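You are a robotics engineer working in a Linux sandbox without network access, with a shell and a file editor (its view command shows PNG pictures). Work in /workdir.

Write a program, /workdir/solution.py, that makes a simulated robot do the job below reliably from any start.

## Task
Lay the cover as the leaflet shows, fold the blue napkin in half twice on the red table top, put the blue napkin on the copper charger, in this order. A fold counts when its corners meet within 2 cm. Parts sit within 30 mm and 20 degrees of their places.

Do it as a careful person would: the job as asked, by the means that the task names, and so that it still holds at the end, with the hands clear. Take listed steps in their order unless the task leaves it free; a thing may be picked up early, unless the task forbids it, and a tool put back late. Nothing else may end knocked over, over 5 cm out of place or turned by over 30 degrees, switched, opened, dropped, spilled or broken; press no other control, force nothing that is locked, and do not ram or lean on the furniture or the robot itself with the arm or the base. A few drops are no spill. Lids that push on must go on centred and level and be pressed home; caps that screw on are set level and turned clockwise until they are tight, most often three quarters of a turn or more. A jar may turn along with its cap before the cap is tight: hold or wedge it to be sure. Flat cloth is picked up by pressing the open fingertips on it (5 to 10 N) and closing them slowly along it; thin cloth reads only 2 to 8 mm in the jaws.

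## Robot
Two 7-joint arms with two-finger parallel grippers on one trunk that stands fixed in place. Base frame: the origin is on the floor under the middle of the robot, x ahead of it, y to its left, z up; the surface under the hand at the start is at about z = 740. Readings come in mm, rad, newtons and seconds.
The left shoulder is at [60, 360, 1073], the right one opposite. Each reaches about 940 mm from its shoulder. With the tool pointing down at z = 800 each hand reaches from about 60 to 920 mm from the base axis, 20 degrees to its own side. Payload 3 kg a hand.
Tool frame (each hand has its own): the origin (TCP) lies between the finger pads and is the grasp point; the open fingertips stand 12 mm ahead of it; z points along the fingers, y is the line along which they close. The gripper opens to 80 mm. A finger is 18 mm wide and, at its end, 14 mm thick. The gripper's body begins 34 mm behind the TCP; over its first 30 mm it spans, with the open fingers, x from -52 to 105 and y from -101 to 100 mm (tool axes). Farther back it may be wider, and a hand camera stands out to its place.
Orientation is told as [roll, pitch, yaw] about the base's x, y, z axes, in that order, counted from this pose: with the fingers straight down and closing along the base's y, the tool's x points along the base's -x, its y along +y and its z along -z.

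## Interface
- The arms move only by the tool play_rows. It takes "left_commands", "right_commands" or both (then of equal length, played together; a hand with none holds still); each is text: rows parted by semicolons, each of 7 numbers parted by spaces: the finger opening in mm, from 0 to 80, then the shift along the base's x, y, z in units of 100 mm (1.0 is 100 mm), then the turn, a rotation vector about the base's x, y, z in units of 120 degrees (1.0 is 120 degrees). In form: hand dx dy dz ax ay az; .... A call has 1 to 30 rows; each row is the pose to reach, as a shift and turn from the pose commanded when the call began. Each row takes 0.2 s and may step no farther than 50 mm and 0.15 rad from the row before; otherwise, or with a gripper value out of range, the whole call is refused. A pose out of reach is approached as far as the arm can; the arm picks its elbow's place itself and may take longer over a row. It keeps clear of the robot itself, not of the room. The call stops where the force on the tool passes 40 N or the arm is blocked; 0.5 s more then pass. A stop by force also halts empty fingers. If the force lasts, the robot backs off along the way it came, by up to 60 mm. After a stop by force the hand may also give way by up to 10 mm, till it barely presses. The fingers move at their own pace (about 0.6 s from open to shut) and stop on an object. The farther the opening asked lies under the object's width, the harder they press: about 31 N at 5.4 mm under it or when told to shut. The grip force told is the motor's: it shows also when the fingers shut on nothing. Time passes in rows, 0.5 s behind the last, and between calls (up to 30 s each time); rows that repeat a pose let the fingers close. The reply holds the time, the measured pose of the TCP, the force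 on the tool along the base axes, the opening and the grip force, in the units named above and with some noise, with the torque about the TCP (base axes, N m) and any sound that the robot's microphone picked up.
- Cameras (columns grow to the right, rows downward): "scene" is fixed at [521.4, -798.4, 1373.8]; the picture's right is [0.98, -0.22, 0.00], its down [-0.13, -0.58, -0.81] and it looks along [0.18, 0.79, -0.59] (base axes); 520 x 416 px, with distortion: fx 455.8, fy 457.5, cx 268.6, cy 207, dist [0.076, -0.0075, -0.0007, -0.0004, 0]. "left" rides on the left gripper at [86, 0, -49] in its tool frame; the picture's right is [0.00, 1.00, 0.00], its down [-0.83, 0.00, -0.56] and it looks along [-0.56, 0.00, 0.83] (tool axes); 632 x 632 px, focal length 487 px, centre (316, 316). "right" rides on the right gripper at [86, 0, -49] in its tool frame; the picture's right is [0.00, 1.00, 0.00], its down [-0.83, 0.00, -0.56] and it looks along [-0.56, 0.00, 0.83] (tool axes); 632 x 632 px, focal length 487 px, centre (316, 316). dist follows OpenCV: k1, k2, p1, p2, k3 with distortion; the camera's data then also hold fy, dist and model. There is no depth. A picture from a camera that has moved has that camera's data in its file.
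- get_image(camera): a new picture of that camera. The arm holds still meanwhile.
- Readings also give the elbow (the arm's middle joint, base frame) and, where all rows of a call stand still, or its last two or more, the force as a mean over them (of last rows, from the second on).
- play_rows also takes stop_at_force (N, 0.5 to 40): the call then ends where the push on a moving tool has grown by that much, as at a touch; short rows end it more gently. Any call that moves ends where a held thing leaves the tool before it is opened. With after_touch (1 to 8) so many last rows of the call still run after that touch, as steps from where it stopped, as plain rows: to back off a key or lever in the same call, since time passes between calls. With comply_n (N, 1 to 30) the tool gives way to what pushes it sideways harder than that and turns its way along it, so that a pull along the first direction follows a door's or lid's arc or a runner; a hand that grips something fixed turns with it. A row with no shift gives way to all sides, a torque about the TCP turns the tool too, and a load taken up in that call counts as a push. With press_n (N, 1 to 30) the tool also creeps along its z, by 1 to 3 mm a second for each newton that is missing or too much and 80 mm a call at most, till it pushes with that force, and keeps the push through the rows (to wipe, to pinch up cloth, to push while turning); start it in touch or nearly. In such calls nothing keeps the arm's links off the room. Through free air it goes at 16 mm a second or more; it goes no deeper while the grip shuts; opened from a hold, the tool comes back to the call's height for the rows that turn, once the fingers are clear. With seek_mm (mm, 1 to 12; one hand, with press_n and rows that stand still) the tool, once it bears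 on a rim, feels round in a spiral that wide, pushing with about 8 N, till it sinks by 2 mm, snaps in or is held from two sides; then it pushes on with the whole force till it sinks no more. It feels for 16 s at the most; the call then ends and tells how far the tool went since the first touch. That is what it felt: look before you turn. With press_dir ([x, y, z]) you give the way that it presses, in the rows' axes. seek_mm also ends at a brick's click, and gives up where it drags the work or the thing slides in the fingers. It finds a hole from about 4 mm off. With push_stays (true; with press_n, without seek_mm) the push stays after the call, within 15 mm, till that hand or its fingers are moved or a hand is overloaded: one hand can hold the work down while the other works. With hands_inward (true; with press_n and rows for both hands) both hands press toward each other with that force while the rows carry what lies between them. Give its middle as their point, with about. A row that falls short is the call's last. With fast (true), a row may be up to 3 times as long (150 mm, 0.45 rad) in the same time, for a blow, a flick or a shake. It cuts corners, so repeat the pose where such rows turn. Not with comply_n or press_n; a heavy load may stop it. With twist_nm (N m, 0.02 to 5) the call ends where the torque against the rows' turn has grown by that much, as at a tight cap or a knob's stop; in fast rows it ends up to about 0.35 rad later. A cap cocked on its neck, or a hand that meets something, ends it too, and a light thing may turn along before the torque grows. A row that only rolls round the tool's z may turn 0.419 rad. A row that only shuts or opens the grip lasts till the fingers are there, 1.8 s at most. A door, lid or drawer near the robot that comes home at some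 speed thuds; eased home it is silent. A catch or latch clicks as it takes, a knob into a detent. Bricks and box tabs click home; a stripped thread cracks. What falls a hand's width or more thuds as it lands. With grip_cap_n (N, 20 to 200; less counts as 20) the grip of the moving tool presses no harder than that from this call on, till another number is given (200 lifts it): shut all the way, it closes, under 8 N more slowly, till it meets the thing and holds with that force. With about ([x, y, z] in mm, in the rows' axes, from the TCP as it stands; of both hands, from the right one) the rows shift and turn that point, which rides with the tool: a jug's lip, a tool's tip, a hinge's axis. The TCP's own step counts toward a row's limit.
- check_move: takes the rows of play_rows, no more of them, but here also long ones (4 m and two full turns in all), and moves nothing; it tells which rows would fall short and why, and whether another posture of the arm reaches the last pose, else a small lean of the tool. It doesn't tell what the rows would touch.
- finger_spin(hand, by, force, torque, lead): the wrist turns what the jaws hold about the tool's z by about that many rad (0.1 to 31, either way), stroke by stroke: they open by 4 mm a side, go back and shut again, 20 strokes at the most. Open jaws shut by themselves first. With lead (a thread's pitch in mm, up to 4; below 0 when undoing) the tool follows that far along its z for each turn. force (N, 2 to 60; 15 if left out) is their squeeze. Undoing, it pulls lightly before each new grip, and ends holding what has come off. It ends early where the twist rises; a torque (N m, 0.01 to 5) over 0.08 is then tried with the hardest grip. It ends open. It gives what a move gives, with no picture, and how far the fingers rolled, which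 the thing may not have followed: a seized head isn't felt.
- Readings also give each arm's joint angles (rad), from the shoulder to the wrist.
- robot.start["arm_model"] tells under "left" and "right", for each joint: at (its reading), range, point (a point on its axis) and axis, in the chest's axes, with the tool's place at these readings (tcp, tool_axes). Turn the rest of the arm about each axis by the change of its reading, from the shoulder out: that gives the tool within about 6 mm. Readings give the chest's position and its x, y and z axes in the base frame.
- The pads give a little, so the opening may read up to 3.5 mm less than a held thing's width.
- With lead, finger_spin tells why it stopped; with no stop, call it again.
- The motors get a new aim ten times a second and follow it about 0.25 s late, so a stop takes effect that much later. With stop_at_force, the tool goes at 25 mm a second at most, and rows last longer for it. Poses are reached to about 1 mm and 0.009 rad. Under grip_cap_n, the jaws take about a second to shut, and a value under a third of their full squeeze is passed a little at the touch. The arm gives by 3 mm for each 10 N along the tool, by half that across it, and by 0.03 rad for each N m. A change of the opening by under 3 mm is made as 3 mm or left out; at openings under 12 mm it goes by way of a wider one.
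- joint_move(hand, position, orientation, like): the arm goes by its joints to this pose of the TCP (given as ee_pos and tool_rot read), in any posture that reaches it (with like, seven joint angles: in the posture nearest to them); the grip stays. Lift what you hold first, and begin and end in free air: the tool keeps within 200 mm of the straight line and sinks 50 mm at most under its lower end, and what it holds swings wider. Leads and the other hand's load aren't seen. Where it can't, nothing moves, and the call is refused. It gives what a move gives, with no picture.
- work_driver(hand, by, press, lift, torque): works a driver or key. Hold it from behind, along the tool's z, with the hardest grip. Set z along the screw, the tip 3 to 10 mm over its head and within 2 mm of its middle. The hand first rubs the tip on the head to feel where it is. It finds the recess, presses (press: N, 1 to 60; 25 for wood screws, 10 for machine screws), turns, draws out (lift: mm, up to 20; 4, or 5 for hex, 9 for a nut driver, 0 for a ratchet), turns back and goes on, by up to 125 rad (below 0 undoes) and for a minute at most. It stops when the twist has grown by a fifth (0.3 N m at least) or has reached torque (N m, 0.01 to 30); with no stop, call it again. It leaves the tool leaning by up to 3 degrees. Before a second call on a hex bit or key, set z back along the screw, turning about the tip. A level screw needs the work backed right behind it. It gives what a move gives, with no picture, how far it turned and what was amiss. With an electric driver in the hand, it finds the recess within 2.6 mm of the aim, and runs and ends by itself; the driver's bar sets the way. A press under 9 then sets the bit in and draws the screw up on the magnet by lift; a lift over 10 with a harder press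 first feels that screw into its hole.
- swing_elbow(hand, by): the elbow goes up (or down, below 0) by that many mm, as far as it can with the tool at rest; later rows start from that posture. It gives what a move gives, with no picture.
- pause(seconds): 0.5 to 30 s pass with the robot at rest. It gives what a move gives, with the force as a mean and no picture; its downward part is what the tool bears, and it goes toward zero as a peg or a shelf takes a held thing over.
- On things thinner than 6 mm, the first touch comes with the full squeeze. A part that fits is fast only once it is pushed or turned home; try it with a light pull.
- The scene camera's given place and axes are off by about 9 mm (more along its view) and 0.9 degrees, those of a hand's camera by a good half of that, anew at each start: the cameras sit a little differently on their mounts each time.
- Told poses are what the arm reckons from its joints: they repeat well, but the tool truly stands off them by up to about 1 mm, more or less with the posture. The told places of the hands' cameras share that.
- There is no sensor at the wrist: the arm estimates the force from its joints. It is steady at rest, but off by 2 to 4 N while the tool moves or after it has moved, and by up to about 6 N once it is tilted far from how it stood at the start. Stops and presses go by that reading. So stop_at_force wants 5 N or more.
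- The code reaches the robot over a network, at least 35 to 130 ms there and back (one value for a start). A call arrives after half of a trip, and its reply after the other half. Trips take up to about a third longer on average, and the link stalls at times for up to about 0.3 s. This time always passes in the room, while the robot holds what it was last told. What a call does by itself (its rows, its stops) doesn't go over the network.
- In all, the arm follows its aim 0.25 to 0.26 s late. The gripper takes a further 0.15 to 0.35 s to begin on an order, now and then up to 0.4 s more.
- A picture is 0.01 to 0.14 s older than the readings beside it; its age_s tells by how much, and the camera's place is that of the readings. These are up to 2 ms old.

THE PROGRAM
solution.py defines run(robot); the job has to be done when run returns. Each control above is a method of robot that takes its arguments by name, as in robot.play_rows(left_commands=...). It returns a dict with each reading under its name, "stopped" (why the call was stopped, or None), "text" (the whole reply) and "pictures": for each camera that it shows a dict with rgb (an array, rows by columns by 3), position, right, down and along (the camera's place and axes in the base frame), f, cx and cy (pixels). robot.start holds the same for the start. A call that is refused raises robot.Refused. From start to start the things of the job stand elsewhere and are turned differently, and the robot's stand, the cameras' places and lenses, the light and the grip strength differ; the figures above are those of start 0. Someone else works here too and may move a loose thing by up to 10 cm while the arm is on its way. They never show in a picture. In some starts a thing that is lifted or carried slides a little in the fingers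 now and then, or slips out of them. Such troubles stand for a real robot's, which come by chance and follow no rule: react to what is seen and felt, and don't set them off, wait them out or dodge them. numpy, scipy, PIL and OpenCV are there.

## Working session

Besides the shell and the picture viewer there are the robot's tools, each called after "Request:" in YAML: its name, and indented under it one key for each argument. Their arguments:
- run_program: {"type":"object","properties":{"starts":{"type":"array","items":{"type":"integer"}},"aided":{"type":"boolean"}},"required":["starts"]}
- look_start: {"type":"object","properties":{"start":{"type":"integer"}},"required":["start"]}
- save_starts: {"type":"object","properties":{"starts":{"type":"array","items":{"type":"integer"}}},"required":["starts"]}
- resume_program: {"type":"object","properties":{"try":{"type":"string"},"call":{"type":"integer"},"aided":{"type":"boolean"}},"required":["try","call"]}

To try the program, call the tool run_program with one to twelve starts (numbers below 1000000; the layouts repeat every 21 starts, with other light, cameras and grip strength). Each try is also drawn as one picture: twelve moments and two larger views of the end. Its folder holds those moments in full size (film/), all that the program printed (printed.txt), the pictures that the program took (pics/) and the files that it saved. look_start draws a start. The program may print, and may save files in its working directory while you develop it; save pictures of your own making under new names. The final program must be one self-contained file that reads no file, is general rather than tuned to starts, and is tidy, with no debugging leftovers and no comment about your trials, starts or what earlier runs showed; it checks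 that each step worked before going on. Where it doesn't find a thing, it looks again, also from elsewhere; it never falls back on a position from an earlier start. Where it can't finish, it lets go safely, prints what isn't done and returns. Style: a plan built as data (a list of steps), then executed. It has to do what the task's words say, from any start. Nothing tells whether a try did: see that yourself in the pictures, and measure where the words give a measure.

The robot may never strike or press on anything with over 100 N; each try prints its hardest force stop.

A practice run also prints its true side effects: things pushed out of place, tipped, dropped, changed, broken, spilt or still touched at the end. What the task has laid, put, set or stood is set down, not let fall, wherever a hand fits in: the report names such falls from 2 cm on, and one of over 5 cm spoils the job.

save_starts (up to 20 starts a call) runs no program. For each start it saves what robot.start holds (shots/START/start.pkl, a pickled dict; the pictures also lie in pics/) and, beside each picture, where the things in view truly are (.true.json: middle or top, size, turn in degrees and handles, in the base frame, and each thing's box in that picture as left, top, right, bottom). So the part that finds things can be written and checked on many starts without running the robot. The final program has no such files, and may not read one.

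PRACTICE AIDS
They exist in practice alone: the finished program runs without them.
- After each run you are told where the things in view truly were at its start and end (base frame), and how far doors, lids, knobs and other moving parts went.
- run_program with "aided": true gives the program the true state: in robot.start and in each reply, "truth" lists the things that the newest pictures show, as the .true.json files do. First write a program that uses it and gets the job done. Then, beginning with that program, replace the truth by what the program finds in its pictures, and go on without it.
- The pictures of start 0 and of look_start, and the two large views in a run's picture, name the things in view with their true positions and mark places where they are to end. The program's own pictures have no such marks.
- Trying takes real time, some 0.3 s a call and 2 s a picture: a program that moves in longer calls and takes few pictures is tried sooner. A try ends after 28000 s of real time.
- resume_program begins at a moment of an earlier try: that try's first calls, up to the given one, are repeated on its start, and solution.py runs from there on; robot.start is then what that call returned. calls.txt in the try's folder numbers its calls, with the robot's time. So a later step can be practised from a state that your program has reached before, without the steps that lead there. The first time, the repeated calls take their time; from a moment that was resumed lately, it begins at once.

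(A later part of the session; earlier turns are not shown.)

```bash
cd /workdir && cat dev/p7_cloth.py dev/p9_job.py dev/full.py dev/spy.py dev/e15.py dev/e16.py mk2.sh tmp/ed.py
```

```text
# ---------------------------------------------------------------- seeing the napkin
# From here on, points are in the table's frame: mm in from its near edge, mm left of the charger's middle.

NAPKIN = 333.0
HALF = NAPKIN / 2
CLOTH_Z = TABLE_Z + 3.0
Corner = namedtuple("Corner", "at inward angle legs shading")
# The box round an outline: its corners (near left, near right, far right, far left), how far the
# cloth falls short of each, and the share of the box that it fills.
Sheet = namedtuple("Sheet", "corners depth width turn missing fill")


def framed(points, turn):
    """Points in a frame that is turned by that many degrees."""
    return np.asarray(points) @ np.array([heading(turn), heading(turn + 90)]).T


class Shape:
    """The napkin's outline as one view shows it."""

    def __init__(self, view, table, z=CLOTH_Z):
        self.table, self.chart = table, Chart(view, z)
        cloth, blueness = self.chart.mask(cloth_mask(view)), self.chart.draw(view.green + view.blue)
        if cloth.any():
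            cloth &= blueness > 0.45 * np.percentile(blueness[cloth], 75)
        self.mask = morph(morph(cloth, cv2.MORPH_CLOSE, 5), cv2.MORPH_OPEN, 3)
        outlines = blobs(self.mask, 2500)
        if not outlines:
            raise Trouble("the napkin is not to be seen")
        self.area = cv2.contourArea(outlines[0])
        points = table.local(ndimage.gaussian_filter1d(self.chart.place(outlines[0]), 1.0, axis=0, mode="wrap"))
        if cv2.contourArea(points.astype(np.float32), oriented=True) > 0:
            points = points[::-1]
        closed = np.vstack([points, points[:1]])
        run = np.concatenate([[0], np.cumsum(np.linalg.norm(np.diff(closed, axis=0), axis=1))])
        # A point to the mm, clockwise from above; the real ones are not at the border of the view.
        self.outline = np.stack([np.interp(np.arange(0, run[-1], 1.0), run, c) for c in closed.T], axis=1)
        self.real = self.value(morph(self.chart.seen, cv2.MORPH_ERODE, 9), self.outline) > 0.5
        self.middle = (self.outline.min(axis=0) + self.outline.max(axis=0)) / 2

    def value(self, image, points):
        return self.chart.value(image, self.table.base(points))

    def distance(self, point):
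        return np.linalg.norm(self.outline - point, axis=1).min()

    def leg(self, start, way):
        """The straight run of the outline that leaves a point: its length, a point on it, its direction."""
        best = None
        for count in (16, 22, 30, 40, 55, 75):
            run = (start + way * np.arange(count)) % len(self.outline)
            points = self.outline[run[4:]]
            middle = points.mean(axis=0)
            along, across = np.linalg.svd(points - middle, full_matrices=False)[2]
            if not self.real[run].all() or np.abs((points - middle) @ across).max() > 1.3:
                break
            best = count, middle, along * np.sign(along @ (points[-1] - points[0]))
        return best

    def corners(self):
        """Points where two straight runs of the outline meet at roughly a right angle, clockwise."""
        ahead, behind = (np.roll(self.outline, k, axis=0) - self.outline for k in (-14, 14))
        sharp = (ahead * behind).sum(axis=1) / np.linalg.norm(ahead, axis=1) / np.linalg.norm(behind, axis=1)
        peaks = (sharp == ndimage.maximum_filter1d(sharp, 21, mode="wrap")) & (sharp > -0.62)
        light, found = np.log(self.chart.draw(self.chart.view.light) + 4), []
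        for i in np.flatnonzero(peaks):
            legs = [self.leg(i, way) for way in (1, -1)]
            if not all(legs):
                continue
            (_, a, u), (_, b, v) = legs
            angle = wrap(bearing(u) - bearing(v))
            if not 62 < angle < 115:
                continue
            at = a + u * np.linalg.solve(np.stack([u, -v], axis=1), b - a)[0]
            inside = np.array([at + s * u + t * v for s in range(4, 30, 2) for t in range(4, 34 - s, 2)])
            if length(at - self.outline[i]) < 6 and self.value(self.mask, inside).mean() > 0.9:
                found.append(Corner(at, bearing(u + v), angle, sorted(leg[0] for leg in legs),
                                    float(self.value(light, inside).std())))
        return found

    def sheet(self):
        turn = wrap(cv2.minAreaRect(self.outline.astype(np.float32))[2], 90)
        points, corners, missing = framed(self.outline, turn), [], []
        for signs in ((-1, 1), (-1, -1), (1, -1), (1, 1)):
            out = points * signs
            near = out[np.linalg.norm(out - out[out.sum(axis=1).argmax()], axis=1) < 45]
            corners.append(near.max(axis=0) * signs)
            missing.append(np.linalg.norm(near - near.max(axis=0), axis=1).min())
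        corners = np.array(corners)
        depth, width = (corners[2:, 0] - corners[1::-1, 0]).mean(), (corners[::3, 1] - corners[1:3, 1]).mean()
        return Sheet(framed(corners, -turn), depth, width, turn, missing, self.area / max(depth * width, 1.0))

    def end_corner(self, expected, ahead, outward):
        """A corner near that point, of an end from which the napkin runs in one direction, with its side
        facing the other. The side is read where it lies on the table."""
        axes = np.array([heading(ahead), heading(outward)])
        points = (self.outline[self.real] - expected) @ axes.T
        points = points[(np.abs(points) < (80, 45)).all(axis=1)]
        if len(points) > 60:
            end = np.percentile(points[points[:, 1] > points[:, 1].max() - 40, 0], 8)
            station = max(end + 17, 15 - expected[0]) if axes[0, 0] > 0.7 else end + 17
            flank = points[np.abs(points[:, 0] - station) < 12, 1]
            rim = points[np.abs(points[:, 1] - flank.max(initial=-math.inf) + 20) < 10, 0]
            if len(flank) > 15 and len(rim) > 15:
                return expected + np.array([np.percentile(rim, 25), np.percentile(flank, 75)]) @ axes
        raise Trouble("the napkin's corner is not where it should be")


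def is_clean(corner):
    """Whether a corner lies flat and open enough to be pinched."""
    return corner.legs[0] >= 30 and corner.legs[1] >= 40 and abs(corner.angle - 90) < 17 and corner.shading < 0.07


def has_size(sheet, depth, width):
    """Whether the napkin lies as a whole rectangle of that size. Layers that miss each other make it larger."""
    return (-16 < sheet.depth - depth < 14 and -16 < sheet.width - width < 14
            and max(sheet.missing) < 17 and 0.92 < sheet.fill < 1.06)


def lies_open(sheet):
    """Whether the napkin can be lifted by its near edge. A wave or a turned far corner hangs itself out."""
    return (NAPKIN - 50 < sheet.depth < NAPKIN + 14 and abs(length(sheet.corners[0] - sheet.corners[1]) - NAPKIN) < 16
            and max(sheet.missing[:2]) < 12 and 0.85 < sheet.fill < 1.15)


# ---------------------------------------------------------------- the job

# Each action checks its own result. After a trouble, release frees the hands and the step is tried again;
# if what earlier steps did is undone, the plan goes back to the step named by redo.
Step = namedtuple("Step", "what action release attempts redo", defaults=[None])


def make_plan(place):
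    cover, napkin, spread = Cover(place), Napkin(place), "spread the napkin"
    return [
        Step("look the table over", place.survey, cover.release, 3),
        *(Step("lay the " + name, functools.partial(cover.lay, name), cover.release, 4) for name in COVER),
        Step(spread, napkin.spread, napkin.release, 12),
        Step("check the cover before folding", cover.check, cover.release, 3),
        Step("fold the napkin in half", napkin.first_fold, napkin.release, 6, spread),
        Step("fold it in half again", napkin.second_fold, napkin.release, 6, spread),
        Step("turn its open side to the edge", napkin.turn_round, napkin.release, 4, spread),
        Step("put the napkin on the charger", napkin.serve, napkin.release, 5, spread),
        Step("check the cover at the end", cover.check, cover.release, 3),
        Step("take the hands away", place.withdraw, cover.release, 3),
    ]


def attempt(robot, what, action):
    """Runs an action; returns the trouble that it met, or None."""
    try:
        action()
    except (Trouble, robot.Refused) as trouble:
        print("%s: %s" % (what, trouble))
        return trouble
    return None


def execute(robot, plan):
    """Returns the steps that are not done."""
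    index, failures = 0, Counter()
    while index < len(plan):
        step = plan[index]
        trouble = attempt(robot, step.what, step.action)
        if trouble is None:
            index += 1
            continue
        attempt(robot, "let go", step.release)
        failures[step.what] += 1
        if isinstance(trouble, Undone) and step.redo:
            index = [earlier.what for earlier in plan].index(step.redo)
        if failures[step.what] >= step.attempts:
            break
    return plan[index:]


def run(robot):
    place = Workplace(robot)
    undone = execute(robot, make_plan(place))
    if undone:
        attempt(robot, "take the hands away", place.withdraw)
        print("Not done: " + "; ".join(step.what for step in undone[:-1] or undone))
    else:
        print("The cover is laid, and the napkin lies folded on the charger.")


class Counting:
    def __init__(self, robot):
        self._r, self.n, self.start, self.Refused = robot, 0, robot.start, robot.Refused
    def __getattr__(self, name):
        f = getattr(self._r, name)
        def g(**k):
            self.n += 1
            return f(**k)
        return g
def dump(w, n, name):
    pickle.dump((vars(w.table) | {'spots': {k: tuple(s) for k, s in w.table.spots.items()}}, w.mounts, n.middle, n.hands.empty, n.open_side), open(name, 'wb'))
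def load(w, n, name):
    d, w.mounts, n.middle, n.hands.empty, n.open_side = pickle.load(open(name, 'rb'))
    vars(w.table).update(d); w.table.spots = {k: Spot(*s) for k, s in w.table.spots.items()}
def spy_cover(w, c):
    def tr(name, t):
        a = w.table.spots[name]; way = c.carrying_way(name, t)
        print('  %.0f %s %s c%d %s->%s lift %d' % (w.arms.reply['clock'], name, t.hand, t.cost, I([*a.xy, a.yaw]), I([*t.goal.xy, t.goal.yaw]), way[0][2] - t.pick.pose[2]), flush=True)
    wrapm(c, 'transfer', before=tr)
    wrapm(c, 'pull', before=lambda name, t: print('  %.0f pull' % w.arms.reply['clock'], name, w.table.spots[name], I(t.start), I(t.end)))
def spied(robot, state=None, first=0, last=None, once=False, echo=False):
    aided = 'truth' in robot.start
    robot = Counting(robot)
    w = Workplace(robot)
    plan = make_plan(w)
    n, c = plan[6].action.__self__, plan[7].action.__self__
    if state: load(w, n, state)
    spy(w, n, aided); spy_cover(w, c)
    log = []
    def wrapped(i, step):
        def f():
            name = 's_%d.pkl' % robot.n
            dump(w, n, name)
            print('== %d %s  call %d T %.0f' % (i, step.what, robot.n, w.arms.reply['clock']), flush=True)
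            try: step.action()
            except (Trouble, robot.Refused) as e:
                log.append('%d@%.0f %s' % (i, w.arms.reply['clock'], str(e)[:70])); raise
            if aided and i in (8, 9, 10, 11):
                t = truth_of(w)
                if t:
                    k = np.array(t['own_corners']); D = np.linalg.norm(k[:, None] - k, axis=2)
                    log.append('F%d %s' % (i - 7, I(np.sort(D, axis=1)[:, 1].max()) if i == 8 else I(D.max())))
        return step._replace(action=f)
    steps = [wrapped(i, s) for i, s in enumerate(plan)]
    if first: steps = [s._replace(action=(lambda s=s, done=[]: s.action() if done else done.append(1))) if i < first else s for i, s in enumerate(steps)]
    if once: steps = [s._replace(attempts=1) if i >= 6 else s for i, s in enumerate(steps)]
    import traceback, sys, io
    out = open('log.txt', 'w'); so = sys.stdout; sys.stdout = out
    try:
        undone = execute(robot, steps[:last])
    except Exception:
        traceback.print_exc(file=out); undone = ['crash']; log.append(traceback.format_exc()[-400:])
    sys.stdout = so; out.close()
    if echo: print(open('log.txt').read()[-1750:])
    print('UNDONE' if undone else 'DONE', log)


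import os, pickle
np.set_printoptions(precision=0, suppress=True, linewidth=200)
def truth_of(w, cams=('scene', 'left', 'right')):
    for cam in cams:
        for t in w.arms.robot.get_image(camera=cam).get('truth', []):
            if t['name'] == 'blue napkin': return t
def nap(w, tag=''):
    t = truth_of(w)
    if t is None: return print('   ', tag, 'no truth')
    c = np.array(t['own_corners']); l = np.hstack([w.table.local(c[:, :2]), c[:, 2:] - 740])
    D = [[length(a - b) for a in c] for b in c]
    print('    T %.0f' % w.arms.reply['clock'], tag, np.rint(l).astype(int).tolist(), 'open', t['lies_open'], 'top', int(t['top_z'] - 740), 'sides', [int(D[i][i - 1]) for i in range(4)], 'max', int(np.max(D)), flush=True)
def wrapm(obj, name, before=None, after=None):
    f = getattr(obj, name)
    def g(*a, **k):
        if before: before(*a, **k)
        r = f(*a, **k)
        if after: after(r, *a, **k)
        return r
    setattr(obj, name, g)
def I(a): return np.rint(np.asarray(a, float)).astype(int).tolist()
def spy(w, n, aided=True):
    g = w.arms
    def stop(s, paths, *a, **o):
        if s and 'stop_at_force' not in o:
            print('   STOP', g.reply['clock'], s, [l[:160] for l in g.reply['text'].split('\n') if 'reach' in l or 'clear' in l or 'short' in l], {h: (I(g.measured(h)), I(p[-1]), I(g.reply[h + '_elbow'])) for h, p in paths.items()}, flush=True)
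    wrapm(g, 'play', after=stop)
    T = (lambda tag: nap(w, tag)) if aided else (lambda tag: None)
    def looked(sh, *a, **k):
        s = sh.sheet(); print('  look %.0f' % g.reply['clock'], I(s.corners), 'size %.0f %.0f turn %.0f miss %s fill %.2f' % (*s[1:4], I(s[4]), s[5]), flush=True); T('')
    wrapm(n, 'look', after=looked)
    wrapm(n, 'corners_near', after=lambda r, h, *a: print('  corners', h, [(I(c.at), int(c.inward), int(c.angle), c.legs, round(c.shading, 2)) for c in r], flush=True))
    wrapm(n.hands, 'pinch', after=lambda r, h, *a: print('  pinch', h, r, g.width(h), n.hands.empty[h], flush=True))
    wrapm(n.hands, 'tauten', after=lambda r: (print('  taut %.0f' % r, I(n.hands.points())), T('')))
    def sc(c): print('  scoop', I(c)); T('before')
    wrapm(n.hands, 'scoop', before=sc, after=lambda r, c: print('   widths', [g.width(h) for h in HANDS], flush=True))
    wrapm(n.hands, 'let_go', before=lambda *a: (print('  let go', I(n.hands.points()), [g.width(h) for h in HANDS]), T('held')))
    wrapm(n.hands, 'open_wide', before=lambda *a: (print('  open', I(n.hands.points()), [g.width(h) for h in HANDS], [I(g.aim[h][3:]) for h in HANDS]), T('held')))
    wrapm(n, 'free_corners', after=lambda *a: T('free'))
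    nc = Shape.end_corner
    def near(self, e, *a):
        r = nc(self, e, *a); print('    end', I(r), 'expected', I(e), flush=True); return r
    Shape.end_corner = near
LAID = {13: '015_start13', 15: '015_start15', 17: '015_start17'}
START = int(os.getcwd().split('start')[-1]) if 'start' in os.getcwd() else 0
RUN = int(os.getcwd().split('/')[-1].split('_')[0]) if os.getcwd().split('/')[-1][:1].isdigit() else 0
def resumed(robot, fresh=False):
    w = Workplace(robot)
    d, w.mounts = pickle.load(open('/workdir/runs/%s/laid.pkl' % LAID[START], 'rb'))
    vars(w.table).update(d); w.table.spots = {n: Spot(*s) for n, s in w.table.spots.items()}
    w.table.cloth[:] = False
    if fresh: w.find_edge(); print('edge', w.table.edge, w.table.ahead, w.table.charger)
    else: w.table.edge, w.table.ahead = 450 - w.table.charger[0], 0.0
    n = Napkin(w); spy(w, n)
    return w, n


def run(robot):
    spied(robot, once=True)


def run(robot):
    call = {0: 248, 2: 243, 3: 242, 4: 249, 7: 249}[START]
    spied(robot, '/workdir/runs/060_start%d/s_%d.pkl' % (START, call), 9, 11, once=True, echo=True)
#!/bin/sh
cd /workdir && ./mk.sh p1_motion.py p2_view.py p3_parts.py p4_table.py p5_cell.py p6_cover.py p7_cloth.py p8_napkin.py "$@"
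def sub(f,a,b):
    f='/workdir/dev/'+f
    s=open(f).read(); assert s.count(a)==1,(f,a,s.count(a)); open(f,'w').write(s.replace(a,b))
def between(f,a,b,new):
    f='/workdir/dev/'+f
    s=open(f).read(); i=s.index(a); j=s.index(b,i+1) if b else len(s); open(f,'w').write(s[:i]+new+s[j:])
```

```bash
cd /workdir && cat dev/p8_napkin.py
```

```text
# ---------------------------------------------------------------- two hands at the cloth

LANE = 226.0            # the napkin is worked on left of this line, clear of the cover
SCOOP_LEAN, SPLAY = 30.0, 14.0
FIRM = 1.15             # the jaws read at least this much on a pinch that will hold
# Pinches of a hem: opening, distance from the hem, distance from the other edge.
PINCHES = ((30, 24, 14), (40, 30, 20), (30, 24, 18), (36, 28, 14))


def abreast(middle, gap, across=90.0):
    """Points for the left and the right hand on a line of that heading."""
    return np.asarray(middle, float) + np.outer((0.5, -0.5), gap * heading(across))


class Hands:
    """Ways to move, take and let go of cloth. Poses are told by where the shut fingertips are."""

    def __init__(self, place):
        self.place, self.arms, self.table = place, place.arms, place.table
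        self.empty = {}

    def tip(self, hand, at, z, yaw, lean=0.0, opening=0.0, splay=0.0):
        """With an opening, it is the lower finger whose tip is there. The hand tilts toward its camera by the
        splay, and otherwise only near the end of its reach."""
        poses = []
        for pitch in sorted(range(-24, 31, 2), key=lambda pitch: abs(pitch + splay)):
            p = unwound(hand, pose(self.table.base(at), z, yaw + self.table.ahead, pitch, SIDE[hand] * lean))
            p[:3] += tool_axes(p) @ (0.0, SIDE[hand] * opening / 2, -TIP)
            poses.append(p)
        return min(poses, key=lambda p: max(stretch(hand, p), ARM_REACH - 2))

    def pair(self, points, z, lean=0.0, opening=0.0):
        """Both hands on the line through two points, cameras outward; with a lean they point ahead of it.
        Hands that are close together are splayed, to keep the wrists apart."""
        across, splay = bearing(points[0] - points[1]), SPLAY * (length(points[0] - points[1]) < HALF)
        return {hand: self.tip(hand, at, z, across + turn, lean, opening, splay)
                for hand, at, turn in zip(HANDS, points, (180, 0))}

    def where(self, hand):
        return self.table.local(carried(np.array([0.0, 0.0, TIP]), self.arms.aim[hand])[:2])

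    def points(self):
        return np.array([self.where(hand) for hand in HANDS])

    def shifted(self, shift, dz, hands=HANDS):
        move = np.array([*(self.table.base(shift) - self.table.base((0, 0))), dz, 0, 0, 0])
        return {hand: self.arms.aim[hand] + move for hand in hands}

    def go(self, *goals, step=30.0, opening=None, **options):
        paths = self.arms.paths(*goals, step=step)
        stopped = self.arms.play(paths, None if opening is None else dict.fromkeys(paths, opening), **options)
        if stopped:
            raise Trouble("the hands did not get there (%s)" % stopped)

    def stay(self, hands, openings, **options):
        self.arms.play({hand: [self.arms.aim[hand]] * len(openings) for hand in hands},
                       dict.fromkeys(hands, openings), **options)

    def gather(self, points, z, opening):
        """Brings the empty hands side by side over two points."""
        goal = self.pair(points, z)
        if not all(self.arms.arrived(hand, goal[hand], 100.0) for hand in HANDS):
            wide = abreast(points.mean(axis=0) + (0, 40), max(length(points[0] - points[1]) + 80, 320),
                           bearing(points[0] - points[1]))
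            self.go({hand: at_height(self.arms.aim[hand], max(self.arms.aim[hand][2], TRAVEL_Z)) for hand in HANDS},
                    self.pair(wide, max(z, TRAVEL_Z)), step=45.0, opening=opening)
        self.go(goal, opening=opening)

    def zero(self):
        """Notes what the jaws read when they shut on nothing."""
        if not self.empty:
            self.stay(HANDS, [0.0] * 3)
            self.empty = {hand: self.arms.width(hand) for hand in HANDS}

    def holds(self, hand, thickness=0.55):
        return self.arms.opening[hand] == 0 and self.arms.width(hand) > self.empty.get(hand, 0.5) + thickness

    def check_hold(self, hands=HANDS):
        for hand in hands:
            if not self.holds(hand):
                raise Trouble("the napkin is not in the %s hand" % hand)

    def carry(self, *goals, step=25.0):
        self.go(*goals, step=step)
        self.check_hold(goals[-1])

    def drag(self, start, *goals):
        """Presses shut fingertips on the cloth and draws it along."""
        self.go(start, step=20.0, opening=0.0)
        self.stay(start, [0.0] * 3, press_n=6.0)
        self.go(*({h: at_height(p, self.arms.aim[h][2]) for h, p in goal.items()} for goal in goals),
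                step=10.0, press_n=6.0)
        self.go(self.shifted((0, 0), 50, start))

    def pinch(self, hand, at, yaw, opening):
        """Gathers the cloth between two fingertips and lifts it a little; returns whether it came."""
        p = self.tip(hand, at, TABLE_Z + 5, yaw)
        self.place.go(hand, *self.place.way_to(hand, raised(p, 45)), opening=opening)
        self.arms.move(hand, p, step=20.0)
        self.stay([hand], [opening] * 4, press_n=7.0)
        self.stay([hand], [*np.arange(opening - 10, 10, -10), 0.0], press_n=7.0)
        if not self.holds(hand, FIRM):
            self.stay([hand], [opening] * 3)
        self.go(self.shifted((0, 0), 45, [hand]))
        return self.holds(hand)

    def tauten(self):
        """Moves the hands apart till the held edge pulls at them, and eases it again; returns their distance."""
        points = self.points()
        across = heading(bearing(points[0] - points[1]))

        def widen(mm):
            self.arms.play({hand: [self.shifted(SIDE[hand] * mm / 2 * across, 0)[hand]] * 3 for hand in HANDS})
            return (self.arms.force("right") - self.arms.force("left"))[:2] @ across / 2

        widen(-10)
        slack = widen(4)
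        for _ in range(16):
            if widen(4) > slack + 3.5:
                widen(-6)
                self.check_hold()
                return length(np.subtract(*self.points()))
        raise Trouble("the napkin's edge does not come taut")

    def scoop(self, points):
        """Takes an end that overhangs the table by its faces, at two points of its rim:
        the lower fingers rise under it and stay there."""
        if points[:, 0].max() > -8:
            raise Trouble("the napkin's end does not stand out over the table's edge")
        splay = SPLAY * (length(points[0] - points[1]) < HALF)

        def stance(inward, up, opening=80.0):
            return {hand: self.tip(hand, (min(end + inward, -4 if up < 0 else -2), side), TABLE_Z + up,
                                   -90 * SIDE[hand], SCOOP_LEAN, opening, splay)
                    for hand, (end, side) in zip(HANDS, points)}

        self.go(stance(-2, 35), opening=80.0)
        self.go(*(stance(*at) for at in ((-4, -10), (-2, -26), (6, -26), (6, -12), (8, -2), (40, 8))),
                step=8.0, stop_at_force=15.0)
        openings = [*np.arange(74.0, 11, -6), 0.0]
        closing = [stance(40, 8, max(opening, 4.0)) for opening in openings]
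        self.arms.play({hand: [goal[hand] for goal in closing] for hand in HANDS}, dict.fromkeys(HANDS, openings))
        self.check_hold()

    def let_go(self, away, hands=HANDS):
        """Opens and leaves in that direction, which lays the held end flat."""
        self.stay(hands, [22.0] * 2)
        self.go(self.shifted(30 * heading(away), 25, hands), self.shifted(30 * heading(away), 90, hands), step=12.0)

    def open_wide(self, hands=HANDS):
        """Opens, so that the held end falls flat between the fingers, and rises."""
        self.go(self.shifted((0, 0), 0, hands), opening=20.0)
        self.go(self.shifted((0, 0), 4, hands), opening=64.0)
        self.go(self.shifted((0, 0), 90, hands), step=12.0)

    def put_down(self):
        """Lays whatever cloth is held on the free part of the table, and takes the hands off it."""
        holders = [hand for hand in HANDS if self.holds(hand)]
        if holders:
            gap = length(np.subtract(*self.points())) if len(holders) == 2 else 0.0
            height = np.clip(max(self.arms.aim[hand][2] for hand in holders), 950, 1065)
            self.arms.play(self.arms.paths({hand: at_height(self.arms.aim[hand], height) for hand in holders}))
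            for depth, z in ((40, height), (90, 890), (230, 780)):
                points = abreast((depth, LANE + max(gap / 2 + 30, 120)), max(gap, 1.0))
                goal = self.pair(points, z)
                self.arms.play(self.arms.paths({hand: goal[hand] for hand in holders}, step=25.0))
            self.let_go(0, holders)
        self.arms.play(self.arms.paths({hand: at_height(p, max(p[2], TRAVEL_Z)) for hand, p in self.arms.aim.items()}))


# ---------------------------------------------------------------- spreading, folding and serving the napkin

OVERHANG = 18.0         # so far an end stands out over the table's edge to be taken by its faces
LANDING = 3.0           # it comes to lie this much farther beyond the fingertips than it reached into the jaws


class Undone(Trouble):
    """The napkin does not lie as the step before left it."""


class Napkin:
    def __init__(self, place):
        self.place, self.arms, self.table = place, place.arms, place.table
        self.hands = Hands(place)
        self.middle = np.array([130.0, LANE + HALF])
        self.open_side = None       # the way in which four loose edges of the folded napkin face

    def release(self):
        self.hands.put_down()

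    def shape(self, hand, z=CLOTH_Z):
        return Shape(self.place.view(hand), self.table, z)

    def look(self, hand="left", z=CLOTH_Z):
        """The whole napkin, looked for all over the table if it is not where it was."""
        elsewhere = sorted((self.table.local(self.table.from_charger(*point)) for point in SEARCH),
                           key=lambda at: length(at - self.middle))
        for at in [self.middle, *elsewhere]:
            for distance in (500, 540, 600):
                view = self.place.look_at(self.table.base(at + (45, 0)), distance, hand, pitches=(22, 12, 0, -12))
                hand = hand if view else None
                try:
                    shape = view and Shape(view, self.table, z)
                except Trouble:
                    break
                if shape:
                    at = self.middle = shape.middle
                    if shape.real.all():
                        self.table.note_cloth(shape.outline)
                        return shape
        raise Trouble("the napkin is not to be seen")

    def expect(self, depth, width):
        sheet = self.look().sheet()
        if not has_size(sheet, depth, width):
            raise Undone("the napkin measures %.0f by %.0f mm, not %.0f by %.0f" % (sheet.depth, sheet.width, depth, width))
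        return sheet

    def expect_open(self):
        shape = self.look()
        sheet = shape.sheet()
        if not lies_open(sheet):
            raise Undone("the napkin does not lie open")
        return sheet

    def corners_near(self, hand, at, yaw):
        """A close view's corners, the one nearest that point first."""
        target = with_z(self.table.base(at), CLOTH_Z)
        views = (unwound(hand, viewpoint(target, 230, yaw + self.table.ahead, pitch)) for pitch in (10, 0, -12, -22))
        p = next((p for p in views if reachable(hand, p)), None)
        if p is None:
            return []
        self.place.go(hand, *self.place.way_to(hand, p), opening=80.0)
        return sorted(self.shape(hand).corners(), key=lambda corner: length(corner.at - at))

    def take_corner(self, hand, corner):
        """Pinches up the hem that runs from a corner toward the other hand's corner."""
        for opening, from_hem, from_side in PINCHES:
            seen = self.corners_near(hand, corner.at, corner.inward + 30 * SIDE[hand])
            if not seen or length(seen[0].at - corner.at) > 40:
                break
            corner = seen[0]
            hem, side = corner.inward + 45 * SIDE[hand], corner.inward - 45 * SIDE[hand]
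            if self.hands.pinch(hand, corner.at + from_hem * heading(side) + from_side * heading(hem), hem, opening):
                return
        raise Trouble("the %s hand did not get the napkin's corner" % hand)

    def draw_out(self, corner, other):
        """Pulls a corner that peeps from the heap into the open, away from the other one."""
        outward = bearing(0.7 * heading(bearing(corner.at - other.at)) - heading(corner.inward))
        start, end = corner.at + 13 * heading(corner.inward), corner.at + 95 * heading(outward)
        p = self.hands.tip("left", start, TABLE_Z + 4, corner.inward)
        self.place.travel("left", raised(p, 45), 0.0)
        self.hands.drag({"left": p}, {"left": self.hands.tip("left", end, TABLE_Z, outward + 180)})
        return Corner(end + 12 * heading(outward), outward + 180, *corner[2:])

    def take_corners(self):
        self.hands.zero()
        shape = self.look()
        corners = self.corners_near("left", shape.middle + (60, -50), 200)
        clean = [c for c in corners if is_clean(c)]
        if not clean:
            raise Trouble("no corner of the napkin lies open")
        second = clean[0]
        first = min((c for c in corners if c is not second and 10 < wrap(c.inward - second.inward) < 135),
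                    key=lambda c: length(c.at - second.at), default=None)
        if first is None:
            raise Trouble("no second corner of the napkin shows")
        if not is_clean(first):
            first = self.draw_out(first, second)
        self.take_corner("left", first)
        self.hands.carry({"left": self.hands.tip("left", second.at + (65, 215), TABLE_Z + 48, 250)})
        self.take_corner("right", second)

    def spread(self):
        """Hangs the napkin from two corners and draws it up over the table's edge, which smooths it."""
        hands, gap = self.hands, NAPKIN - 70

        def stance(depth, z, lean=0.0):
            return hands.pair(abreast((depth, LANE + HALF), gap), z, lean)

        self.take_corners()
        hands.carry(hands.shifted((0, 0), 70), stance(100, 1065))
        gap = hands.tauten() - 14
        hands.carry(stance(-40, 1065), stance(-40, 890), stance(20, 820), stance(160, 808))
        hands.carry(stance(287, 808, 28), stance(305, 779, 28), step=18.0)
        hands.let_go(0)
        self.middle = np.array([10 + HALF, LANE + HALF])
        self.expect_open()

    def near_corners(self, expected):
        """A close look at the near end's corners, from over them."""
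        self.hands.gather(abreast(expected.mean(axis=0) + (5, 0), length(expected[0] - expected[1]) - 30),
                          TABLE_Z + 130, 80.0)
        return np.array([self.shape(hand).end_corner(at, 0, 90 * SIDE[hand]) for hand, at in zip(HANDS, expected)])

    def drag_out(self, sheet):
        """Draws the open napkin's near end over the table's edge; returns its corners.
        A corner that droops looks shorter than it is."""
        corners, hands = sheet.corners[:2], self.hands
        for _ in range(3):
            shifts = np.outer(np.where(np.abs(corners[:, 0] + OVERHANG) < 6, 0.0, -OVERHANG - corners[:, 0]), (1, 0))
            start = corners + np.outer((-22, 22), heading(90 + sheet.turn)) + 48 * heading(sheet.turn)
            hands.gather(start, TABLE_Z + 50, 0.0)
            hands.drag(hands.pair(start, TABLE_Z + 5), hands.pair(start + shifts, TABLE_Z))
            corners = self.near_corners(corners + shifts)
            if (np.abs(corners[:, 0] + OVERHANG) < 10).all():
                return corners
        raise Trouble("the napkin's end does not follow the fingers")

    def push_out(self, sheet):
        """Pushes the twice folded napkin's near side over the table's edge; returns its corners."""
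        hands, corners = self.hands, sheet.corners[:2]
        behind, side = sheet.corners[2:].mean(axis=0)
        stop = sheet.depth - OVERHANG
        for _ in range(3):
            p = hands.tip("left", (behind + 24, side), TABLE_Z + 1, 0)
            self.place.travel("left", raised(p, 50), 80.0)
            hands.go({"left": p}, step=15.0)
            hands.go({"left": hands.tip("left", (stop, side), TABLE_Z + 1, 0)}, step=5.0)
            hands.go(hands.shifted((12, 0), 0, ["left"]), hands.shifted((12, 0), 90, ["left"]))
            corners = self.near_corners(corners * (0, 1) - (OVERHANG, 0))
            short = corners[:, 0].max() + OVERHANG
            if short < 4:
                break
            behind, stop = stop + 5, max(stop - short, HALF - 36)
        return corners

    def lift_end(self, corners, insets, *rise):
        """Takes an overhanging end near its corners and lifts it; returns how far it reaches into each hand."""
        hands = self.hands
        hands.scoop(corners - np.outer(np.multiply(insets, (1, -1)), (0, 1)))
        line = hands.points() * (0, 1)
        hands.carry(*(hands.pair(line + (depth, 0), height, lean) for depth, height, lean in rise), step=20.0)
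        return np.maximum(-corners[:, 0], OVERHANG - 3)

    def free_corners(self, end, ahead, across, width):
        """The corners of the end that lies on the table while the hands hold up the other."""
        shapes = [self.shape(hand) for hand in HANDS]
        free = np.array([shape.end_corner(at, ahead, across + turn)
                         for shape, at, turn in zip(shapes, abreast(end, width, across), (0, 180))])
        if abs(length(free[0] - free[1]) - width) > 22 or max(s.distance(at) for s, at in zip(shapes, free)) > 12:
            raise Trouble("the napkin's free end does not lie flat")
        return free

    def fold_over(self, free, ahead, gap, held, path, aside=0.0):
        """Lays the held end on the free one. The path tells distances from that end, heights and leans."""
        hands, forward = self.hands, heading(ahead)
        goal = free + np.outer(held, forward)
        end, across = free.mean(axis=0), bearing(goal[0] - goal[1])
        way, start = np.sign(wrap(across - ahead)), end + aside * heading(across)
        hands.carry(*(hands.pair(abreast(start + distance * forward, gap, across), TABLE_Z + up, way * lean)
                      for distance, up, lean in path), step=12.0)
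        self.middle = end + HALF / 2 * forward

    def first_fold(self):
        """Lifts the napkin by one edge, lays its lower half crosswise, with one side over the table's edge,
        and the upper half back on it."""
        hands, lane = self.hands, max(LANE + 30, self.table.local((0, 90))[1])
        depth, high = HALF - OVERHANG, TABLE_Z + NAPKIN + 8
        held = self.lift_end(self.drag_out(self.expect_open()), (28, 28), (15, 790, 20), (25, 860, 6), (80, high, 0))
        gap, hang = hands.tauten(), NAPKIN - held.mean()
        hands.carry(*(hands.pair(abreast((depth, lane + left), gap, across), high)
                      for left, across in ((80, 60), (30, 30), (-35, 0))))
        hands.carry(*(hands.pair(abreast((depth, lane + left), gap, 0), TABLE_Z + hang + up, -lean) for left, up, lean in
                      ((-35, 18, 0), (-30, -5, 3), (30, -25, 10), (112, -56, 12), (100, -73, 0))), step=15.0)
        free = self.free_corners((depth, lane), 90, 0, NAPKIN)
        self.fold_over(free, 90, gap, held, ((172, hang - 143, 15), (177, hang - 184, 15), (held.mean() + LANDING, 19, 28)))
        hands.let_go(-90)
        self.expect(NAPKIN, HALF)

    def second_fold(self):
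        """Draws the napkin toward the table's edge by its near end, and lays that end on the far one."""
        hands, insets = self.hands, (25, 17)
        corners = self.near_corners(self.expect(NAPKIN, HALF).corners[:2])
        held = self.lift_end(corners, insets, (5, 790, 20), (5, 850, 6), (-20, 915, 0))
        line, back, far = hands.points() * (0, 1), -20.0, HALF + 14
        for _ in range(3):
            hands.carry(hands.pair(line + (30, 0), 905, 15), step=15.0)
            free = self.free_corners((far + 10, line[:, 1].mean()), 180, 90, HALF)
            if free[:, 0].mean() < far + 8:
                break
            back -= free[:, 0].mean() - far
            hands.carry(hands.pair(line + (back, 0), 915, 0), step=15.0)
        self.fold_over(free, 180, length(line[0] - line[1]), held,
                       ((140, 135, 5), (70, 75, 12), (held.mean() + LANDING + 10, 19, 15)), (insets[1] - insets[0]) / 2)
        hands.open_wide()
        self.open_side = -90.0
        self.expect(HALF, HALF)

    def turn_round(self):
        """Turns the folded napkin till its open side faces the table's edge, in two stages to spare the wrists."""
        for _ in range(5):
            sheet = self.expect(HALF, HALF)
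            self.open_side += wrap(sheet.turn - self.open_side, 90)
            remaining = wrap(180 - self.open_side)
            if abs(remaining) < 9:
                return
            self.turn_by(sheet, remaining / math.ceil(abs(remaining) / 58))
        raise Trouble("the folded napkin does not turn with the fingers")

    def turn_by(self, sheet, turn):
        """Shuts the napkin in between the four open fingers, and turns it with them."""
        hands, middle = self.hands, sheet.corners.mean(axis=0)
        across = 90 - turn / 2 + wrap(sheet.turn - 90 + turn / 2, 90)
        span, goal = np.ptp(sheet.corners @ heading(across)), np.array([HALF / 2 + 30, max(middle[1], LANE + 110)])

        def cage(share, room, z):
            line = across + share * (turn + 4 * np.sign(turn))
            points = abreast(middle + share * (goal - middle), span + 16 + 2 * room, line)
            points += abreast((0, 0), 30, line + 90 * np.sign(turn))
            return {hand: hands.tip(hand, at, z, line + half) for hand, at, half in zip(HANDS, points, (180, 0))}

        hands.gather(abreast(middle, span + 45, across), TABLE_Z + 70, 80.0)
        hands.go(cage(0, 13, TABLE_Z + 40), cage(0, 13, TABLE_Z + 1), step=12.0)
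        self.open_side, self.middle = self.open_side + turn / 2, goal
        hands.go(*(cage(share, 2, TABLE_Z + 1) for share in np.linspace(0, 1, 16)), step=8.0)
        self.open_side += turn / 2
        hands.go(cage(1, 12, TABLE_Z + 1), cage(1, 12, TABLE_Z + 90), step=15.0)
        hands.go(hands.pair(abreast(goal, 300), TRAVEL_Z), step=45.0)

    def serve(self):
        """Takes all four layers by the open side, and draws the napkin into the middle of the charger."""
        hands, insets, middle = self.hands, (24, 17), self.table.local(self.place.confirm_charger())
        self.lift_end(self.push_out(self.expect(HALF, HALF)), insets, (15, 790, 20), (25, 860, 6), (80, 935, 0))
        line = abreast(middle + (0, (insets[1] - insets[0]) / 2), length(np.subtract(*hands.points())))
        hands.carry(hands.pair(line + (-30, 100), 935, 30), hands.pair(line + (88, 0), 935, 40))
        hands.carry(*(hands.pair(line + (ahead, 0), CHARGER_WELL_Z + up, lean) for ahead, up, lean in
                      ((88, 148, 40), (48, 130, 36), (-7, 80, 31), (-42, 35, 27), (-54, 19, 24))), step=12.0)
        hands.open_wide()
        self.middle = middle
        sheet = self.look("right", CHARGER_WELL_Z + 6).sheet()
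        if not has_size(sheet, HALF, HALF) or length(sheet.corners.mean(axis=0) - middle) > 25:
            raise Undone("the napkin does not lie folded in the middle of the charger")
```

```bash
cd /workdir && ls runs | tail -30; ls runs/066_start5; cat runs/066_start5/log.txt | cut -c1-220 | head -120; cat dev/e17.py
```

```text
059_start13
060_start0
060_start1
060_start14
060_start2
060_start3
060_start4
060_start5
060_start7
061_start0
062_start7
063_start10
063_start12
063_start15
063_start16
063_start17
063_start6
063_start8
063_start9
066_start11
066_start12
066_start13
066_start15
066_start17
066_start18
066_start19
066_start5
067_start0
067_start17
067_start7
calls.txt
film
film.png
log.txt
pics
printed.txt
s_0.pkl
s_117.pkl
s_130.pkl
s_143.pkl
s_171.pkl
s_223.pkl
s_242.pkl
s_285.pkl
s_316.pkl
s_340.pkl
s_380.pkl
s_382.pkl
s_41.pkl
s_81.pkl
solution.py
== 0 look the table over  call 0 T 0
== 1 lay the fork  call 41 T 55
  63 glass right c48 [737, 31, 0]->[650, -540, 0] lift 28
  87 pull fork Spot(xy=array([853., 236.]), yaw=np.float64(-87.52068469394112)) [860, 244, 758, 0, 20, -189] [821, 309, 758, 0, 20, -189]
  115 fork left c75 [827, 241, -71]->[630, 14, 0] lift 70
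== 2 lay the spoon  call 81 T 139
  143 spoon left c46 [760, 200, -102]->[670, 80, 0] lift 70
   STOP 155.5 stopped in row 4 (left hand): the held thing left the tool; the commanded pose is now the measured one [] {'left': ([758, 200, 820, 0, 0, -102], [760, 200, 824, 0, 0, -102], [350, 334, 1221])}
moving the spoon: the left hand did not get there (stopped in row 4 (left hand): the held thing left the tool; the commanded pose is now the measured one)
  161 spoon left c46 [761, 206, -102]->[670, 80, 0] lift 70
  192 spoon right c44 [675, 80, 0]->[631, -359, 0] lift 28
== 3 lay the glass  call 117 T 209
  212 glass right c41 [650, -540, 0]->[800, -310, 0] lift 28
== 4 lay the favour box  call 130 T 231
  233 favour box right c162 [853, -357, 0]->[809, -41, 0] lift 85
== 5 lay the tea light  call 143 T 258
  266 tea light left c83 [830, 59, 0]->[710, 80, 0] lift 28
  293 tea light right c68 [712, 82, 0]->[845, -170, 0] lift 28
== 6 spread the napkin  call 171 T 311
  look 319 [[34, 458], [19, 299], [183, 268], [233, 462]] size 182 179 turn -7 miss [20, 33, 8, 16] fill 0.93
    T 319  [[167, 474, 2], [221, 344, 1], [186, 274, 1], [53, 398, 1]] open 0.29 top 56 sides [137, 140, 78, 181] max 200
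  corners left [([218, 341], 166, 98, [30, 40], 0.09), ([185, 275], 140, 80, [30, 75], 0.01), ([218, 403], -165, 65, [16, 30], 0.05), ([227, 420], 121, 75, [16, 16], 0.1), ([92, 273], 47, 93, [16, 75], 0.19), ([43, 315],
  corners left [([322, 372], -164, 93, [30, 75], 0.02), ([247, 424], -130, 99, [16, 16], 0.19), ([181, 244], 123, 85, [55, 55], 0.02)]
  pinch left True 1.9 0.0
  corners right [([177, 239], 118, 86, [75, 75], 0.01), ([91, 268], 37, 113, [16, 75], 0.11)]
  pinch right True 2.2 0.0
  taut 295 [[100, 540], [100, 245]]
    T 386  [[85, 555, 16], [122, 526, 303], [104, 231, 314], [103, 251, 35]] open 0.09 top 343 sides [305, 290, 295, 279] max 440
  let go [[305, 533], [305, 252]] [1.6, 1.9]
    T 393 held [[7, 569, 2], [328, 520, 17], [315, 239, 30], [20, 240, 5]] open 0.91 top 53 sides [329, 325, 281, 296] max 452
  look 407 [[10, 569], [16, 240], [337, 238], [340, 561]] size 326 326 turn -1 miss [1, 6, 3, 5] fill 0.99
    T 407  [[7, 569, 2], [341, 560, 1], [340, 238, 1], [20, 240, 5]] open 0.97 top 12 sides [329, 334, 322, 320] max 469
== 7 check the cover before folding  call 223 T 407
  416 glass right c50 [841, -273, 0]->[800, -310, 0] lift 28
== 8 fold the napkin in half  call 242 T 432
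  look 438 [[10, 568], [17, 240], [338, 238], [340, 560]] size 326 325 turn -1 miss [1, 6, 3, 5] fill 0.99
    T 438  [[7, 569, 2], [341, 560, 1], [340, 238, 1], [20, 240, 5]] open 0.97 top 12 sides [329, 334, 322, 320] max 469
    end [-18, 567] expected [-18, 568]
    end [-13, 240] expected [-18, 240]
  scoop [[-18, 539], [-13, 268]]
    T 451 before [[-20, 570, 0], [316, 560, 1], [313, 234, 1], [-15, 243, 0]] open 0.97 top 9 sides [327, 336, 326, 328] max 473
   widths [1.9, 1.9]
  taut 283 [[80, 545], [80, 262]]
    T 478  [[89, 568, 360], [82, 565, 23], [84, 239, 25], [82, 237, 353]] open 0.06 top 360 sides [331, 337, 326, 328] max 469
    end [308, 259] expected [315, 261]
    end [-14, 263] expected [-18, 261]
    T 489 free [[314, 355, 264], [308, 256, 1], [-15, 263, -2], [-18, 360, 255]] open 0.32 top 264 sides [332, 281, 323, 274] max 433
  let go [[288, 280], [5, 281]] [1.9, 1.9]
    T 496 held [[314, 270, 36], [310, 259, 1], [-16, 261, -3], [-18, 271, 27]] open 0.5 top 36 sides [332, 36, 326, 31] max 332
  look 511 [[-22, 423], [-16, 262], [311, 258], [315, 422]] size 332 163 turn -1 miss [5, 4, 2, 2] fill 0.99
    T 511  [[312, 256, 1], [310, 259, 1], [-16, 260, -5], [-15, 262, -3]] open 0.5 top 11 sides [327, 3, 326, 3] max 328
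== 9 fold it in half again  call 285 T 511
  look 512 [[-22, 423], [-16, 262], [311, 258], [316, 422]] size 332 163 turn -1 miss [5, 4, 2, 2] fill 0.99
    T 512  [[312, 256, 1], [310, 259, 1], [-16, 260, -5], [-15, 262, -3]] open 0.5 top 11 sides [327, 3, 326, 3] max 328
    end [-22, 420] expected [-22, 423]
    end [-17, 261] expected [-16, 262]
  scoop [[-22, 395], [-17, 278]]
    T 518 before [[312, 256, 1], [310, 259, 1], [-16, 260, -5], [-15, 262, -3]] open 0.5 top 11 sides [327, 3, 326, 3] max 328
   widths [2.2, 2.2]
    end [193, 411] expected [190, 419]
    end [184, 249] expected [190, 253]
    T 533 free [[183, 247, 1], [182, 249, 1], [24, 265, 183], [24, 271, 187]] open 0.26 top 187 sides [245, 2, 241, 7] max 245
    end [188, 411] expected [190, 419]
    end [179, 249] expected [190, 253]
    T 538 free [[177, 247, 1], [177, 249, 1], [25, 264, 182], [25, 270, 187]] open 0.25 top 187 sides [241, 2, 236, 7] max 241
  open [[152, 385], [149, 268]] [2.2, 2.2] [[-15, -14, -91], [15, -14, 89]]
    T 542 held [[180, 247, 1], [180, 250, 1], [154, 254, 37], [155, 260, 41]] open 0.25 top 41 sides [48, 3, 44, 7] max 48
  look 556 [[18, 419], [18, 252], [185, 248], [184, 415]] size 167 167 turn -0 miss [2, 2, 7, 3] fill 0.98
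    T 556  [[180, 247, 2], [180, 250, 1], [178, 249, 6], [184, 255, 5]] open 0.26 top 14 sides [9, 3, 5, 8] max 9
== 10 turn its open side to the edge  call 316 T 556
  look 557 [[18, 419], [18, 253], [185, 248], [184, 415]] size 166 166 turn -0 miss [2, 2, 7, 2] fill 0.99
    T 557  [[180, 247, 2], [180, 250, 1], [178, 249, 6], [184, 255, 5]] open 0.26 top 14 sides [9, 3, 5, 8] max 9
  look 581 [[-6, 341], [111, 220], [227, 340], [111, 459]] size 166 167 turn 45 miss [2, 7, 3, 2] fill 0.99
    T 581  [[109, 222, 2], [110, 224, 1], [107, 226, 6], [116, 225, 5]] open 0.26 top 15 sides [8, 2, 6, 9] max 9
  look 603 [[35, 425], [27, 261], [195, 256], [202, 421]] size 167 165 turn -2 miss [2, 5, 3, 2] fill 0.99
    T 603  [[28, 262, 1], [31, 260, 1], [29, 265, 6], [33, 259, 5]] open 0.26 top 15 sides [6, 3, 6, 6] max 6
== 11 put the napkin on the charger  call 340 T 603
  look 614 [[35, 425], [28, 261], [195, 256], [202, 422]] size 167 165 turn -2 miss [2, 5, 3, 2] fill 0.99
    T 614  [[28, 262, 1], [31, 260, 1], [29, 265, 6], [33, 259, 5]] open 0.26 top 15 sides [6, 3, 6, 6] max 6
    end [-12, 419] expected [-18, 425]
    end [-13, 257] expected [-18, 261]
    end [-25, 420] expected [-18, 419]
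    end [-25, 258] expected [-18, 257]
  scoop [[-25, 396], [-25, 275]]
    T 648 before [[-22, 257, -11], [-20, 257, -11], [-25, 261, -1], [-20, 256, -1]] open 0.25 top 15 sides [10, 2, 11, 7] max 11
   widths [3.5, 3.2]
  open [[144, 57], [144, -64]] [3.5, 3.2] [[24, -14, -90], [-24, -14, 90]]
    T 672 held [[135, -79, 42], [136, -80, 37], [135, -73, 46], [136, -81, 39]] open 0.23 top 48 sides [3, 5, 11, 10] max 11
  look 686 [[121, 83], [113, -82], [279, -86], [287, 79]] size 166 165 turn -2 miss [3, 7, 4, 6] fill 0.98
    T 686  [[115, -81, 8], [116, -82, 8], [112, -75, 12], [119, -82, 11]] open 0.26 top 22 sides [5, 1, 9, 9] max 9
== 12 check the cover at the end  call 380 T 686
== 13 take the hands away  call 382 T 688


def run(robot):
    global SPLAY
    w = Workplace(robot); n = Napkin(w); g, H = w.arms, n.hands
    spy(w, n, False)
    cy = {0: -170, 17: -270, 7: -70}[START]
    w.table.charger, w.table.edge, w.table.ahead = np.array([650.0, cy]), -200.0, 0.0
    w.table.heights = lambda *a, **k: np.zeros(w.table.bare.shape)
    UP = 70
    w.rest('left', 'right')
    v = max(340, 180 - cy)
    line = abreast((0, v), 124)
    H.gather(line, TABLE_Z + 130 + UP, 0.0)
    H.go(H.pair(line + (-18, 0), 745 + UP, 30), H.pair(line + (15, 0), 790 + UP, 20), H.pair(line + (25, 0), 860 + UP, 6), H.pair(line + (80, 0), 935 + UP, 0))
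    def info(): return [(I(g.reply[h + '_elbow']), np.round(g.reply[h + '_joint angles'], 1).tolist()) for h in HANDS]
    print(info())
    def check(goals):
        P = g.paths(*goals, step=60.0)
        r = robot.check_move(**{h + '_commands': '; '.join(g.row(h, 0, p) for p in P[h][:30]) for h in HANDS})
        t = r['text']
        return len(P['left']), t
    out = open('log.txt', 'w')
    for SPLAY, lean, turn in itertools.product((14, 19), (40, 28), (15, 0, -15, -30, -45)):
        mid = np.array([200.0, 0.0])
        def at(a, z, l): return H.pair(abreast(mid + a * heading(turn), 124, 90 + turn), z + UP, l)
        goals = [at(-30, 935, 15), at(88, 935, lean), at(48, 875, lean - 4), at(-7, 825, min(lean, 31)), at(-54, 764, 24)]
        k, t = check(goals)
        print(SPLAY, lean, turn, k, t.replace('\n', ' ')[:700], file=out)
    out.close()
```

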